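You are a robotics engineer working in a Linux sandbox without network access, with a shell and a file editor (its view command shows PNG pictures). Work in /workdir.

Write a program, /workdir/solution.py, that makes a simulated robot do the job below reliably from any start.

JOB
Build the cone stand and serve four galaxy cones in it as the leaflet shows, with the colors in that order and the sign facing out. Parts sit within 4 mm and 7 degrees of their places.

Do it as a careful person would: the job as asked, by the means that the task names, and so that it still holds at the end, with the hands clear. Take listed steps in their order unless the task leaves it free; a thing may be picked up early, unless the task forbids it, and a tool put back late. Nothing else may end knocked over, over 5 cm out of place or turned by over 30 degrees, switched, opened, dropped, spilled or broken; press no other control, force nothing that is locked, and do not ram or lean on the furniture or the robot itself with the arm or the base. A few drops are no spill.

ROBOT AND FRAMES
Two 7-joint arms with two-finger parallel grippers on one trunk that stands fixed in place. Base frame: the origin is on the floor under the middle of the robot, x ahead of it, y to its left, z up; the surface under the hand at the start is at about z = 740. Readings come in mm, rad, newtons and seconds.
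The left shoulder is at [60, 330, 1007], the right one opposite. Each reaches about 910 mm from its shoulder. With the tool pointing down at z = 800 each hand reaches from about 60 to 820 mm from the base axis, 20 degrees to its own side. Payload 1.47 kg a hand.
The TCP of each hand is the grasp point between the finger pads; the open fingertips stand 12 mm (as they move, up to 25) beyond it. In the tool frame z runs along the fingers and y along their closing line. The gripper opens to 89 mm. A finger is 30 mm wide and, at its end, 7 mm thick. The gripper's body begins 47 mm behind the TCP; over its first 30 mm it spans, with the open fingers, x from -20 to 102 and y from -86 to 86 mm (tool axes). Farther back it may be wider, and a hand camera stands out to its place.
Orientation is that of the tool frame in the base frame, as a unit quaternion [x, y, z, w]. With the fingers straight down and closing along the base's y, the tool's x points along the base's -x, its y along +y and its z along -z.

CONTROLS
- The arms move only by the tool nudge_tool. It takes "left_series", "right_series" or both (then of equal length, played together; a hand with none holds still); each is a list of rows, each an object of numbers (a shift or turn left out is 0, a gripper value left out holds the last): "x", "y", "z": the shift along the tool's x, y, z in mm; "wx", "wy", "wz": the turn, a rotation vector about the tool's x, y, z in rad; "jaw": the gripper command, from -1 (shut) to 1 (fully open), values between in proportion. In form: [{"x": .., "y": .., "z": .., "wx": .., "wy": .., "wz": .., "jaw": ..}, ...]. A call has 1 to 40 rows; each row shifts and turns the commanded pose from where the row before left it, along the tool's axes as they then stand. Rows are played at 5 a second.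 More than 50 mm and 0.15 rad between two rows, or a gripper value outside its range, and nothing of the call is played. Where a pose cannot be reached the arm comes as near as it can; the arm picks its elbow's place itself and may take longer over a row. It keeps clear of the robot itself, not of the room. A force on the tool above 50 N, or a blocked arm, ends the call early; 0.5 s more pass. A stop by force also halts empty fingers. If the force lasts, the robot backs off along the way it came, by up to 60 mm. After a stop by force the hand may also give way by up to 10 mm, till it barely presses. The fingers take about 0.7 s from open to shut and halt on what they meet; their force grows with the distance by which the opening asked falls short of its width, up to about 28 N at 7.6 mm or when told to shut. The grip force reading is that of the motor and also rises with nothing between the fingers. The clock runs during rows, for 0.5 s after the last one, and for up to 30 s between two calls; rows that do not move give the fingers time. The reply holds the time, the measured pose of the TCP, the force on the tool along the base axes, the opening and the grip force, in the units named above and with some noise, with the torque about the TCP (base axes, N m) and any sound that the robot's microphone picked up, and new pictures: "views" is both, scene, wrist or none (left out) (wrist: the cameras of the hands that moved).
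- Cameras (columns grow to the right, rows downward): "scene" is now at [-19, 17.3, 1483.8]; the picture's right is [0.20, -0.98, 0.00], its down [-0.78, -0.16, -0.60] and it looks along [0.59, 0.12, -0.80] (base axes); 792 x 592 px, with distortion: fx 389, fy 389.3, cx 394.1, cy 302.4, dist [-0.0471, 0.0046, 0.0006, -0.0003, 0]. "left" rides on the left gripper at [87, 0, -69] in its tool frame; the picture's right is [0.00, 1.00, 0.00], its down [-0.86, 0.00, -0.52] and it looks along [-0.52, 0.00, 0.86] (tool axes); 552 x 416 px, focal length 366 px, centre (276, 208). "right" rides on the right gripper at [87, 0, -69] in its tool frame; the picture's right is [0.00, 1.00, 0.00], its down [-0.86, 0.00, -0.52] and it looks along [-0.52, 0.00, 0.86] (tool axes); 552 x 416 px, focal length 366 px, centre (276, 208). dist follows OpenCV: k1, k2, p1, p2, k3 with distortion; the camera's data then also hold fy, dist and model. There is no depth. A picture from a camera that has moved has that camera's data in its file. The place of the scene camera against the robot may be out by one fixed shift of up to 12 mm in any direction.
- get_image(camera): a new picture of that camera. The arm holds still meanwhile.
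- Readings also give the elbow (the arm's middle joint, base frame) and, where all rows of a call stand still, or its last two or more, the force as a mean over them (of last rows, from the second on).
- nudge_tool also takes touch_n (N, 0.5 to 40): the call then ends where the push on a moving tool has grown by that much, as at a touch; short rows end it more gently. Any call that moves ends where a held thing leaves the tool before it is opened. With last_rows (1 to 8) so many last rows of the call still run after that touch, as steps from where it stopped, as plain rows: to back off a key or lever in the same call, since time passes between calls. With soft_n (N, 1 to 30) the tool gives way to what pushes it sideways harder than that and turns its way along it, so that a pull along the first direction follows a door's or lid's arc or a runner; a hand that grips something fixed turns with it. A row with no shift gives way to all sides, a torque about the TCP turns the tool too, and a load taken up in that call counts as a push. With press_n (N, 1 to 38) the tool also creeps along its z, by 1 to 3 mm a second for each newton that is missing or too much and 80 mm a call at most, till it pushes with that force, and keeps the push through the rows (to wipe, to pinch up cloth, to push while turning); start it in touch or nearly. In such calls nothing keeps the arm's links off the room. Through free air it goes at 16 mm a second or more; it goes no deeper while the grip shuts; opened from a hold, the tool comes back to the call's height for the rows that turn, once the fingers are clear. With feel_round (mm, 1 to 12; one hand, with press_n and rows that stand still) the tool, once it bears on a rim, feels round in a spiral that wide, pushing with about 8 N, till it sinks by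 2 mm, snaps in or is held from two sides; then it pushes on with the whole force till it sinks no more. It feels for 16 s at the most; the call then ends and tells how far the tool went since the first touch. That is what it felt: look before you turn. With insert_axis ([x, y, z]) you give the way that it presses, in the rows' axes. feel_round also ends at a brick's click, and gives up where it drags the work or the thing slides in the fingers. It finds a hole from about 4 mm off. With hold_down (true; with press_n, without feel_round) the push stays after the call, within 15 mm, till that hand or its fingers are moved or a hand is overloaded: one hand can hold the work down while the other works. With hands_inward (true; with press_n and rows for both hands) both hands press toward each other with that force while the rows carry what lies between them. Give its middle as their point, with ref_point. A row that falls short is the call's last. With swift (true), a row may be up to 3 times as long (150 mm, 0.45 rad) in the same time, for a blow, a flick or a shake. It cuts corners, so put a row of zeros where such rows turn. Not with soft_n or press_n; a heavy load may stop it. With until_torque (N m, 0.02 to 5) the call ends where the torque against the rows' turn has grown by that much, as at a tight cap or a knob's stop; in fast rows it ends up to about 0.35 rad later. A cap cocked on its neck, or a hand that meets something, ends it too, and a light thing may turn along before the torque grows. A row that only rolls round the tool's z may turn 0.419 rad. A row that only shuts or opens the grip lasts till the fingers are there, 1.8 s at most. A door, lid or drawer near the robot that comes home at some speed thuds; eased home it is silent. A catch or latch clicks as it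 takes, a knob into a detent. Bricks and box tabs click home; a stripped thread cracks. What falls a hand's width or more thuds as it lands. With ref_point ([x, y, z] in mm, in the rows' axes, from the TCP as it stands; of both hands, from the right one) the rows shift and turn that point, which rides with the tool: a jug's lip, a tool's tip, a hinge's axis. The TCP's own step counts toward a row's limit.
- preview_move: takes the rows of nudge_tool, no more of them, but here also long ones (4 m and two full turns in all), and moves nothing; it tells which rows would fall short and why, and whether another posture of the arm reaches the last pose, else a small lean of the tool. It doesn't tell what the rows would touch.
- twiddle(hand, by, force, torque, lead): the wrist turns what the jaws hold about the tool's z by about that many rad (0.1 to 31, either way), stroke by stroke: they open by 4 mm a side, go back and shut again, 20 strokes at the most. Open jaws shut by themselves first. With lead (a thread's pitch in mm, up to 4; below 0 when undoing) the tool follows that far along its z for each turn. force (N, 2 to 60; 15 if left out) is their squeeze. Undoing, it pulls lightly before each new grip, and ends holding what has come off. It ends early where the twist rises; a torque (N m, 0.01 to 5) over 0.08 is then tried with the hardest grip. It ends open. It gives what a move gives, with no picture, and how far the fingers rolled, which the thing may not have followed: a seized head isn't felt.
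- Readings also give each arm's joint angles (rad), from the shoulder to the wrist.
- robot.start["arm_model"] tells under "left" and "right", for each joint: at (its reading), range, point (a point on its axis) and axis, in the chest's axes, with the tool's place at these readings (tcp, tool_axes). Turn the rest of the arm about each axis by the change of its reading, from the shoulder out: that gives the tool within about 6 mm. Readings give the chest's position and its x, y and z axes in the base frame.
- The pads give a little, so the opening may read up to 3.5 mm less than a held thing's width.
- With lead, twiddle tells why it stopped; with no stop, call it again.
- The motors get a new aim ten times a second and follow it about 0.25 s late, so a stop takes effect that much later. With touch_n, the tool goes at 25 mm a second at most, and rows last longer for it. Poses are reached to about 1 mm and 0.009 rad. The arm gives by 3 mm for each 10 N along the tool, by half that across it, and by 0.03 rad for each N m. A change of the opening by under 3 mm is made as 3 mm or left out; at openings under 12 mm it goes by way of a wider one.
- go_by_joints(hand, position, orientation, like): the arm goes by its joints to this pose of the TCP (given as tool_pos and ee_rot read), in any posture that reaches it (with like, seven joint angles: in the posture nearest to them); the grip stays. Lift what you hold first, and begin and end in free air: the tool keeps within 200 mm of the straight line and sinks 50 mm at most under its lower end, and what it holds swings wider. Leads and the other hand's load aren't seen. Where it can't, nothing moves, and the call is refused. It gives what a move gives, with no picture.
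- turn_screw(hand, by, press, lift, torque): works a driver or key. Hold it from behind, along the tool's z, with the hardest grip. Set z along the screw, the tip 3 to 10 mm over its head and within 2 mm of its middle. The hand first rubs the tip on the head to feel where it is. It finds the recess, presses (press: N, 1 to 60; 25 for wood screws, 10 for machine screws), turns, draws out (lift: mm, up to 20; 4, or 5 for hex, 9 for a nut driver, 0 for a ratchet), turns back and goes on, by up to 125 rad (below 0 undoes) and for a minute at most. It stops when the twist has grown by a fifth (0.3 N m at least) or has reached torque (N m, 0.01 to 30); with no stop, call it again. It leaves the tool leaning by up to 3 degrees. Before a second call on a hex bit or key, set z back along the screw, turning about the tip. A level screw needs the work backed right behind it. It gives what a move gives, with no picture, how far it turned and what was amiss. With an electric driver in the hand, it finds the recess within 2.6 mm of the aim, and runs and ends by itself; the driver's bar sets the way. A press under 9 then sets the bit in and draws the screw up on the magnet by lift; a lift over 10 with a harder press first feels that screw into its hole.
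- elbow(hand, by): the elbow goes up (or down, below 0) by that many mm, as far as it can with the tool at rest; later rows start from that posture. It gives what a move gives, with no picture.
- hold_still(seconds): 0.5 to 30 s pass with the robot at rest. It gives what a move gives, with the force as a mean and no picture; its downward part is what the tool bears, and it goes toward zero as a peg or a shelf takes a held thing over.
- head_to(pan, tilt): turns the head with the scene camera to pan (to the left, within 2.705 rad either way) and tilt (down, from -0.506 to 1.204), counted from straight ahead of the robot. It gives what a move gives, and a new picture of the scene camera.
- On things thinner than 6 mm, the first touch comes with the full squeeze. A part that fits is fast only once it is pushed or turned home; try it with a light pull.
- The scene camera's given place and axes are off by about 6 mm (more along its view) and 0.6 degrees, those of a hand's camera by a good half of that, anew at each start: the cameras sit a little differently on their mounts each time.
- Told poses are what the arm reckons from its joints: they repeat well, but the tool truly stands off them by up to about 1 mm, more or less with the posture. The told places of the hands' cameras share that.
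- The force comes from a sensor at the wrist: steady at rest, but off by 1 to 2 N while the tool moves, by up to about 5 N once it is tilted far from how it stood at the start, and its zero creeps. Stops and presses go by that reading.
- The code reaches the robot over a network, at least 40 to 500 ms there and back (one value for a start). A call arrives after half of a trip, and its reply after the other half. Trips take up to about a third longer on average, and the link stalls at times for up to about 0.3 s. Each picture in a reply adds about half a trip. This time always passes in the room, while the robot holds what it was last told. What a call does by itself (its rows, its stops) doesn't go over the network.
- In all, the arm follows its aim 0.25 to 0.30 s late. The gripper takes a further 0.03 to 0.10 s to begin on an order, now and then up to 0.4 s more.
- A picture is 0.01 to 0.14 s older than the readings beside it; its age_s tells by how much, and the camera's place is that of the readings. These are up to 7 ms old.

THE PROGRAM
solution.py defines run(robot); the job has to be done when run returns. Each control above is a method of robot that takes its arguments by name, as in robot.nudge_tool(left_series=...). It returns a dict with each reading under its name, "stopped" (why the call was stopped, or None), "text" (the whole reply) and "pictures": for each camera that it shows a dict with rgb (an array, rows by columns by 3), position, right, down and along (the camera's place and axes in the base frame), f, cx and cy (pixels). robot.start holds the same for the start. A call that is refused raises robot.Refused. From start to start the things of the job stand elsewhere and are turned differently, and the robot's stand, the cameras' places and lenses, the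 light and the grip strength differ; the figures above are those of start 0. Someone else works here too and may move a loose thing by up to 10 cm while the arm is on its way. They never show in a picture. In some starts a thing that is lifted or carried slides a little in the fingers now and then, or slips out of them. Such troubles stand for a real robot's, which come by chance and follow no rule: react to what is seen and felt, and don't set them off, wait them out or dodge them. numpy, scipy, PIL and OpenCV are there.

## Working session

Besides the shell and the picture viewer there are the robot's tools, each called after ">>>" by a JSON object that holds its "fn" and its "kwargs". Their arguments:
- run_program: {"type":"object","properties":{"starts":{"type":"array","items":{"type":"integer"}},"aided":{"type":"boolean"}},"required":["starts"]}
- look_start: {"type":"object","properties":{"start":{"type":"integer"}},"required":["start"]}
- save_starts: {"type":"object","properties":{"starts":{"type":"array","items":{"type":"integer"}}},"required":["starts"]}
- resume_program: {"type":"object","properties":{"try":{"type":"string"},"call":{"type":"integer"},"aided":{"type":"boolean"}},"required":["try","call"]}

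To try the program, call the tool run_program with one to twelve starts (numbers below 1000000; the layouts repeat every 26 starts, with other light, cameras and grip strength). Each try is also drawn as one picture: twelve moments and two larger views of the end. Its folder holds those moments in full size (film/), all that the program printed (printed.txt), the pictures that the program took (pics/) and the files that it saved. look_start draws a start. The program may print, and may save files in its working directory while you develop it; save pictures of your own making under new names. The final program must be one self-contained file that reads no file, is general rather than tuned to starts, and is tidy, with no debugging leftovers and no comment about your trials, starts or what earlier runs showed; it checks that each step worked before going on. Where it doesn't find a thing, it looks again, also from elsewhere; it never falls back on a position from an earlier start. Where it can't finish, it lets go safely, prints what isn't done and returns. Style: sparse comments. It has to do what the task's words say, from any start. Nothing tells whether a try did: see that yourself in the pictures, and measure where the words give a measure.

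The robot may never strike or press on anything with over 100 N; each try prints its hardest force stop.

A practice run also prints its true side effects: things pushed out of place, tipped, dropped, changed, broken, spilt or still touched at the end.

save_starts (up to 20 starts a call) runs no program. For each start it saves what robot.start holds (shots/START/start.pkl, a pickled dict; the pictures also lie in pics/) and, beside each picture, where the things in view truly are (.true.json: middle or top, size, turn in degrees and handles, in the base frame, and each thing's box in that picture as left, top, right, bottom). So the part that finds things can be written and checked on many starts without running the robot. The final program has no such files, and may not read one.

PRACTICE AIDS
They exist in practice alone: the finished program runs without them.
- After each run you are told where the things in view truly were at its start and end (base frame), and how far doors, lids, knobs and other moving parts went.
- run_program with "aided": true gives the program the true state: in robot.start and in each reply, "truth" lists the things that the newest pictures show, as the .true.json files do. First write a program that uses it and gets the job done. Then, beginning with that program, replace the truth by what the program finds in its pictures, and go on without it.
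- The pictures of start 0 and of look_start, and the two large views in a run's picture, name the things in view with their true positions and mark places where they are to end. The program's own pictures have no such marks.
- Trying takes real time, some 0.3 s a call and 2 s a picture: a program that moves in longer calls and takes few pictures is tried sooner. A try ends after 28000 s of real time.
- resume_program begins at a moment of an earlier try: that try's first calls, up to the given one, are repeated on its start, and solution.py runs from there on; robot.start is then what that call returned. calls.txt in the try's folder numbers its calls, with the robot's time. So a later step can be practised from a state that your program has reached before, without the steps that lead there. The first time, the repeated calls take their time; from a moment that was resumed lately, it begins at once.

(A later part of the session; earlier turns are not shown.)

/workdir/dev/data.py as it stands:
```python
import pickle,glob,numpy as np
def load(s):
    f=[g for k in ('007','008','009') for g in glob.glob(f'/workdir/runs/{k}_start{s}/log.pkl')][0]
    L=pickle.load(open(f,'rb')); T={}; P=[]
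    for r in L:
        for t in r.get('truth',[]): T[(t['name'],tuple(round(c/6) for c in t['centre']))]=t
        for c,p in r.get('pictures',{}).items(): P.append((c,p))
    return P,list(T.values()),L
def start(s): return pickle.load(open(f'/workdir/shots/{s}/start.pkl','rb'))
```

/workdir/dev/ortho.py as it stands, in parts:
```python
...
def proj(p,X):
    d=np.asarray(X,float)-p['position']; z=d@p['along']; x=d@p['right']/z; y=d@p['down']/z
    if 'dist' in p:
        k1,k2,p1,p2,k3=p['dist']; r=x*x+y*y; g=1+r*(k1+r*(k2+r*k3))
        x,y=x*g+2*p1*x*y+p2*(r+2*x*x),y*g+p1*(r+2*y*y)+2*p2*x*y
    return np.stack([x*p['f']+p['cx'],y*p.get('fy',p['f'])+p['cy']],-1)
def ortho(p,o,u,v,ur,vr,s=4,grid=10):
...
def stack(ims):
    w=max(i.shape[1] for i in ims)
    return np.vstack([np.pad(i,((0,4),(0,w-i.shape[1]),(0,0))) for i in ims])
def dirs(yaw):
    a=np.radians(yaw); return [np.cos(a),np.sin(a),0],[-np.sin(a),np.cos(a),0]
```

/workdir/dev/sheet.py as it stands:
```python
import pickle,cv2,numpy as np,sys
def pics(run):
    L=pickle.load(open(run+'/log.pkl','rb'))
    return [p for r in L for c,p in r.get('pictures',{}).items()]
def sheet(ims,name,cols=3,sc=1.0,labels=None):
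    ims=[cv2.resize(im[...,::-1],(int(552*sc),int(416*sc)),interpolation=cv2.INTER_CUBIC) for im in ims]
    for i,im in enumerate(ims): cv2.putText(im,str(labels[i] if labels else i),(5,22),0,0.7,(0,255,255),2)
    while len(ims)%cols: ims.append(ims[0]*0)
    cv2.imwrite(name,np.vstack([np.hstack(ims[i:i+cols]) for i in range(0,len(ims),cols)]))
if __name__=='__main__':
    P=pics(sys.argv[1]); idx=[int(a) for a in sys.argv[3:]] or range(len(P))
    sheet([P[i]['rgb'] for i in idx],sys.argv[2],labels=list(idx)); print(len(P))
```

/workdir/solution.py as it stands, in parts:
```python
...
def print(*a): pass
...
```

View /workdir/view/a.png

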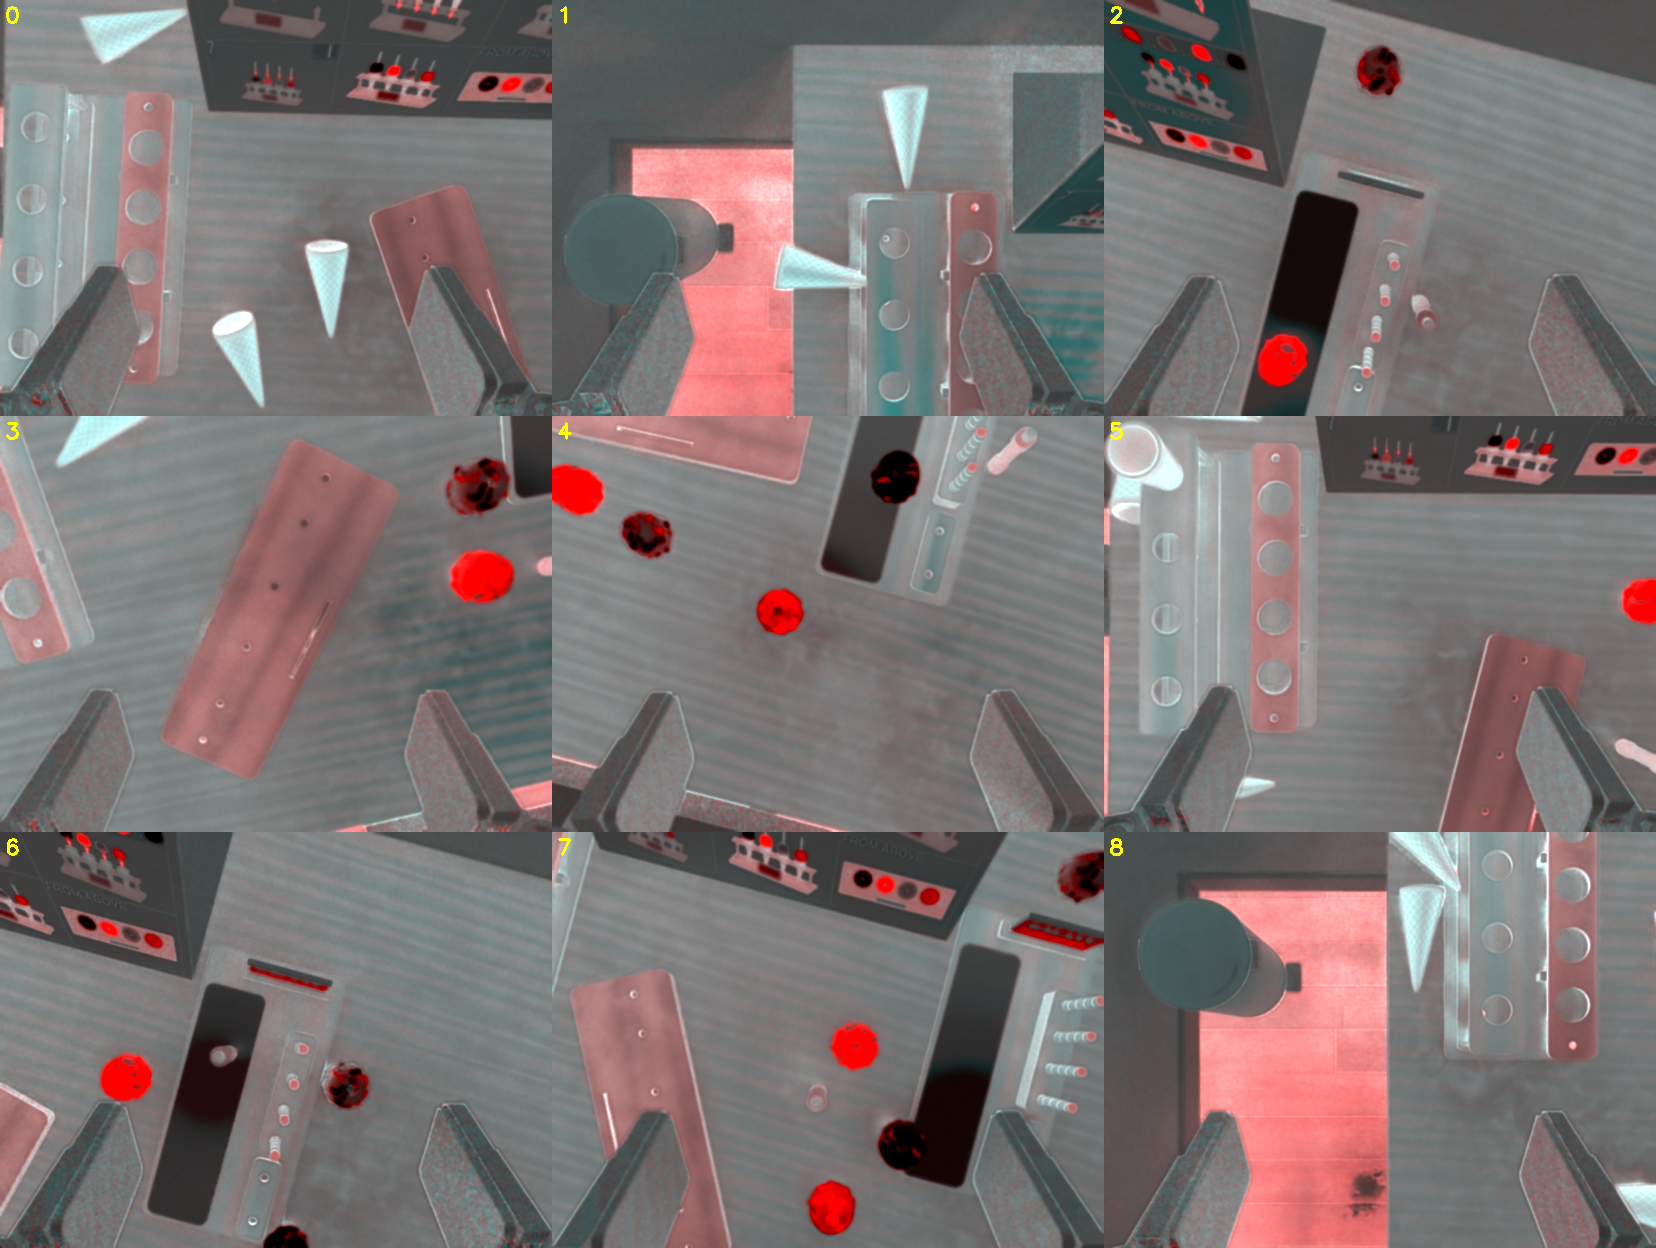

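```bash
cd /workdir
python3 - <<'E'
import sys; sys.path.insert(0,'dev')
from data import *
from ortho import *
from scipy.spatial.transform import Rotation as Rot
B=pics('runs/006_start17')
o=[450,100,1000]
ims=[np.hstack([ortho(B[12],o,[1,0,0],[0,0,1],(-110,130),(-40,260),2.5),ortho(B[13],o,[1,0,0],[0,0,1],(-110,110),(-40,260),2.5),ortho(B[15],o,[1,0,0],[0,0,1],(-110,110),(-40,260),2.5)])]
cv2.imwrite('view/a.png',stack(ims))
# camera in tool frame
for s in (0,5,9):
    P,T,L=load(s); last=None; acc={'left':[],'right':[]}
    for r in L:
        if 'clock' in r: last=r
        for c,p in r.get('pictures',{}).items():
            if c=='scene': continue
            R=Rot.from_quat(last[c+'_ee_rot']).as_matrix()
            acc[c].append(np.r_[R.T@(p['position']-last[c+'_tool_pos']),R.T@p['along'],R.T@p['right']])
    for c in acc: print(s,c,np.mean(acc[c],0).round(4),np.std(acc[c],0).round(3)[:4])
# leaflet corners
A=pics('runs/004_start1')
def ray(p,u,v): d=p['along']+(u-p['cx'])/p['f']*p['right']+(v-p['cy'])/p['f']*p['down']; return d/np.linalg.norm(d)
p=A[0]
for u,v in [(190,857),(1187,853)]:
    d=ray(p,552-u/2.5,416-v/2.5); print(p['position']+d*(740-p['position'][2])/d[2])
d=ray(p,552-700/2.5,416-169/2.5); print(p['position']+d*(1006-p['position'][2])/d[2],d)
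P,T,L=load(1); sc=P[0][1]
import scipy.optimize as so
for uv in [(0,0)]:
    cv2.imwrite('view/b.png',cv2.resize(sc['rgb'][170:320,260:450,::-1],None,fx=5,fy=5,interpolation=cv2.INTER_CUBIC))
    for x in (860,880,900,920,940): print(x,((proj(sc,[[x,417,1006],[x,-7,1006]])-[260,170])*5).round(), ((proj(sc,[[764,417,740],[764,-7,740]])-[260,170])*5).round().ravel())
E
```

```text
0 left [ 8.70010e+01 -4.97300e-01 -6.97716e+01 -5.16900e-01  5.00000e-04
  8.56100e-01  1.00000e-04  1.00000e+00 -5.00000e-04] [0.372 0.35  0.116 0.   ]
0 right [ 8.68905e+01  2.59000e-02 -7.02582e+01 -5.17100e-01 -2.00000e-04
  8.55900e-01  0.00000e+00  1.00000e+00  3.00000e-04] [0.35  0.14  0.059 0.   ]
5 left [ 8.66810e+01  5.47400e-01 -7.00258e+01 -5.16700e-01 -1.90000e-03
  8.56100e-01 -1.90000e-03  1.00000e+00  1.10000e-03] [0.449 0.353 0.256 0.001]
5 right [ 8.71301e+01  1.28800e-01 -7.03649e+01 -5.16500e-01 -1.10000e-03
  8.56300e-01 -1.20000e-03  1.00000e+00  6.00000e-04] [0.223 0.214 0.151 0.   ]
9 left [ 8.74815e+01 -3.09700e-01 -6.92574e+01 -5.17400e-01 -3.00000e-04
  8.55700e-01  3.00000e-04  1.00000e+00  5.00000e-04] [0.347 0.279 0.228 0.001]
9 right [ 8.72771e+01 -1.56000e-02 -6.99113e+01 -5.17200e-01 -1.20000e-03
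  8.55900e-01  4.00000e-04  1.00000e+00  1.60000e-03] [0.095 0.122 0.074 0.001]
[772.71546903 412.3137907  740.        ]
[775.98713753 -15.92852371 740.        ]
[ 931.05603361  195.31786972 1006.        ] [ 0.99803618 -0.01401587 -0.0610519 ]
860 [[ 51. 106.]
 [839. 137.]] [104. 587. 807. 628.]
880 [[ 63.  88.]
 [840. 118.]] [104. 587. 807. 628.]
900 [[ 75.  71.]
 [841. 100.]] [104. 587. 807. 628.]
920 [[ 86.  53.]
 [841.  82.]] [104. 587. 807. 628.]
940 [[ 97.  37.]
 [842.  64.]] [104. 587. 807. 628.]
```

View /workdir/view/a.png

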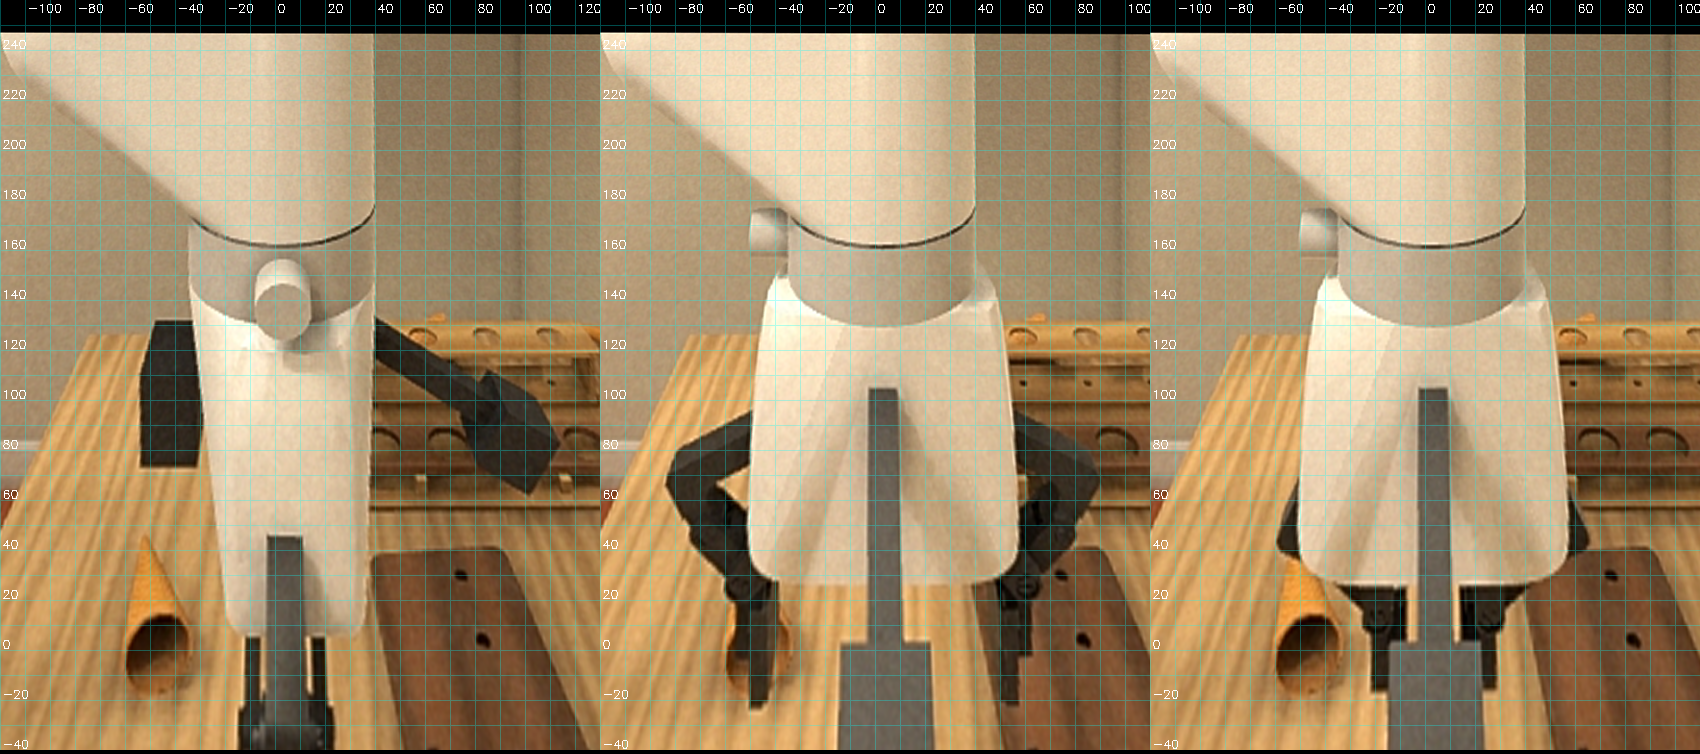

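View /workdir/view/b.png

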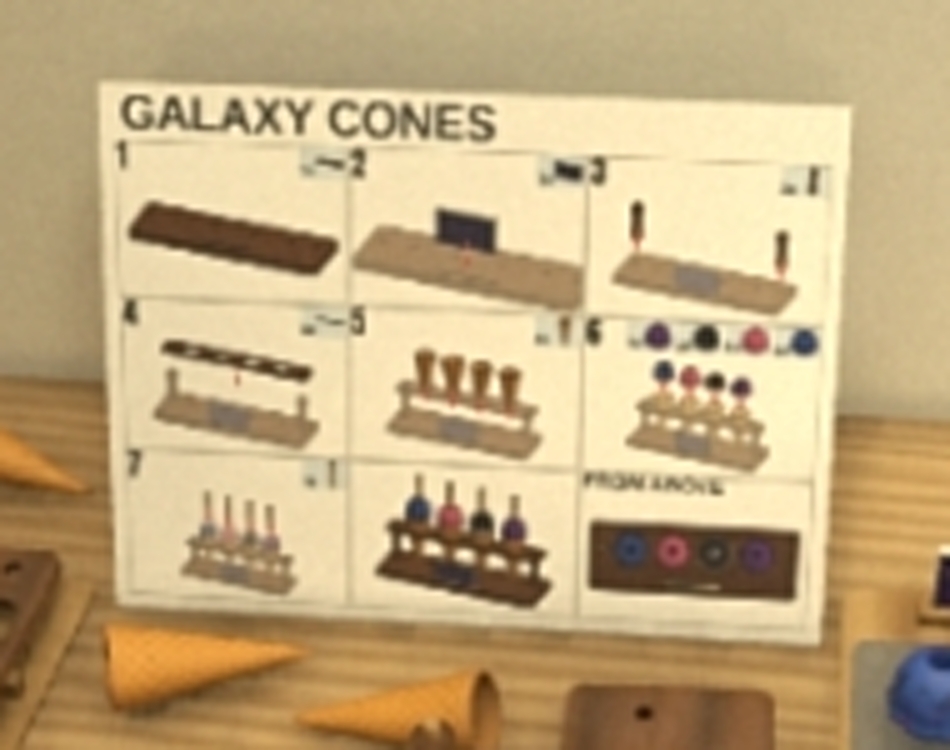

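```bash
cd /workdir
python3 - <<'E'
import sys; sys.path.insert(0,'dev')
from data import *
from ortho import *
import collections
S=collections.defaultdict(list)
rng=np.random.default_rng(0)
for s in range(26):
    P,T,L=load(s)
    for i,(c,p) in enumerate(P):
        if c=='scene': continue
        l=np.log(cv2.GaussianBlur(p['rgb'].astype(np.float32),(0,0),1.0)+4); F=np.dstack([l[...,0]-l[...,1],l[...,1]-l[...,2],l[...,1]])
        f=F[::4,::4].reshape(-1,3); m=np.array([.23,.44,5.0])
        for k in range(8):
            w=np.exp(-0.5*(((f-m)/[.05,.08,.35])**2).sum(1)); m=w@f/w.sum()
        F=F-m
        S['ref'].append(m[None])
        def add(name,X):
            uv=proj(p,X); ok=(uv[:,0]>0)&(uv[:,0]<551)&(uv[:,1]>0)&(uv[:,1]<250)
            S[name].append(F[uv[ok,1].astype(int),uv[ok,0].astype(int)])
        for t in T:
            n=t['name']; c0=np.array(t['centre']); u,v=map(np.array,dirs(t['yaw'])); r=rng.uniform(-1,1,(60,3))
            if 'base' in n: add('base',c0+[0,0,9]+r[:,:1]*160*u+r[:,1:2]*48*v)
            if 'rail' in n:
                add('rail',c0+[0,0,4]+(68*np.sign(r[:,2:])+r[:,:1]*6)*u+r[:,1:2]*18*v)
                add('rack',c0+[0,0,44]+(r[:,:1]*12)*u+(r[:,1:2]*18+99)*v)
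                add('board',c0+[0,0,-18]+(r[:,:1]*140)*u+(r[:,1:2]*8+50)*v)
            if 'ball' in n: add(n.split()[0],c0+r*11)
            if 'waffle' in n and t['tilt']<80: add('cone',c0+r*5)
            if 'pillar' in n: add('pillar',c0+r*[3,3,3])
            if 'sign' in n:
                add('metal',c0+[0,0,-23]-(r[:,:1]*25+55)*u-(r[:,1:2]*130+160)*v)
for n,v in S.items():
    v=np.vstack(v); q=lambda x:' '.join(f'{a:5.2f}' for a in np.percentile(x,[1,5,50,95,99]))
    print(f'{n:7s} a',q(v[:,0]),'| b',q(v[:,1]),'| l',q(v[:,2]),'| w',q(v[:,0]-.35*v[:,1]))
E
```

```text
ref     a  0.12  0.17  0.23  0.27  0.28 | b  0.35  0.38  0.44  0.47  0.48 | l  4.69  4.77  4.97  5.15  5.19 | w -0.02  0.04  0.08  0.11  0.13
base    a -0.03 -0.00  0.08  0.16  0.19 | b -0.19 -0.16 -0.08  0.04  0.09 | l -1.53 -0.91 -0.51 -0.20 -0.12 | w  0.03  0.06  0.11  0.15  0.17
metal   a -0.48 -0.28 -0.17 -0.01  0.33 | b -0.93 -0.84 -0.30 -0.21 -0.11 | l -1.25 -0.90  0.12  0.64  0.74 | w -0.17 -0.11 -0.07  0.10  0.63
pillar  a -0.02  0.02  0.14  0.25  0.27 | b -0.20 -0.14  0.09  0.26  0.30 | l -1.24 -1.16 -0.83 -0.22 -0.01 | w  0.01  0.03  0.12  0.17  0.19
rail    a -0.01  0.03  0.11  0.16  0.17 | b -0.18 -0.13 -0.02  0.07  0.10 | l -0.92 -0.83 -0.54 -0.27 -0.14 | w  0.05  0.08  0.12  0.14  0.15
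rack    a  0.01  0.02  0.05  0.09  0.10 | b  0.07  0.09  0.15  0.20  0.21 | l -0.33 -0.22  0.03  0.19  0.23 | w -0.03 -0.02 -0.01  0.03  0.04
board   a -0.02 -0.00  0.04  0.09  0.17 | b -0.01  0.01  0.12  0.18  0.24 | l -0.60 -0.32 -0.03  0.14  0.19 | w -0.02 -0.01  0.00  0.03  0.14
cone    a  0.10  0.13  0.17  0.23  0.38 | b  0.24  0.29  0.44  0.55  0.61 | l -1.38 -0.46 -0.05  0.11  0.19 | w -0.01 -0.00  0.02  0.05  0.15
blue    a -0.59 -0.52 -0.41 -0.12  0.03 | b -1.11 -0.97 -0.86 -0.74 -0.58 | l -2.30 -1.62 -0.59 -0.26 -0.15 | w -0.24 -0.20 -0.12  0.19  0.35
pink    a  0.11  0.23  0.44  0.68  0.97 | b -0.82 -0.74 -0.58 -0.44 -0.35 | l -2.22 -1.48 -0.37 -0.06  0.08 | w  0.24  0.39  0.65  0.91  1.22
black   a -0.39 -0.31 -0.15 -0.01  0.09 | b -0.82 -0.74 -0.46 -0.33 -0.24 | l -2.73 -2.09 -0.95 -0.47 -0.33 | w -0.11 -0.07  0.00  0.18  0.34
purple  a -0.04  0.07  0.22  0.41  0.51 | b -1.23 -1.09 -0.90 -0.71 -0.59 | l -2.65 -1.92 -0.75 -0.35 -0.25 | w  0.20  0.34  0.54  0.76  0.95
```

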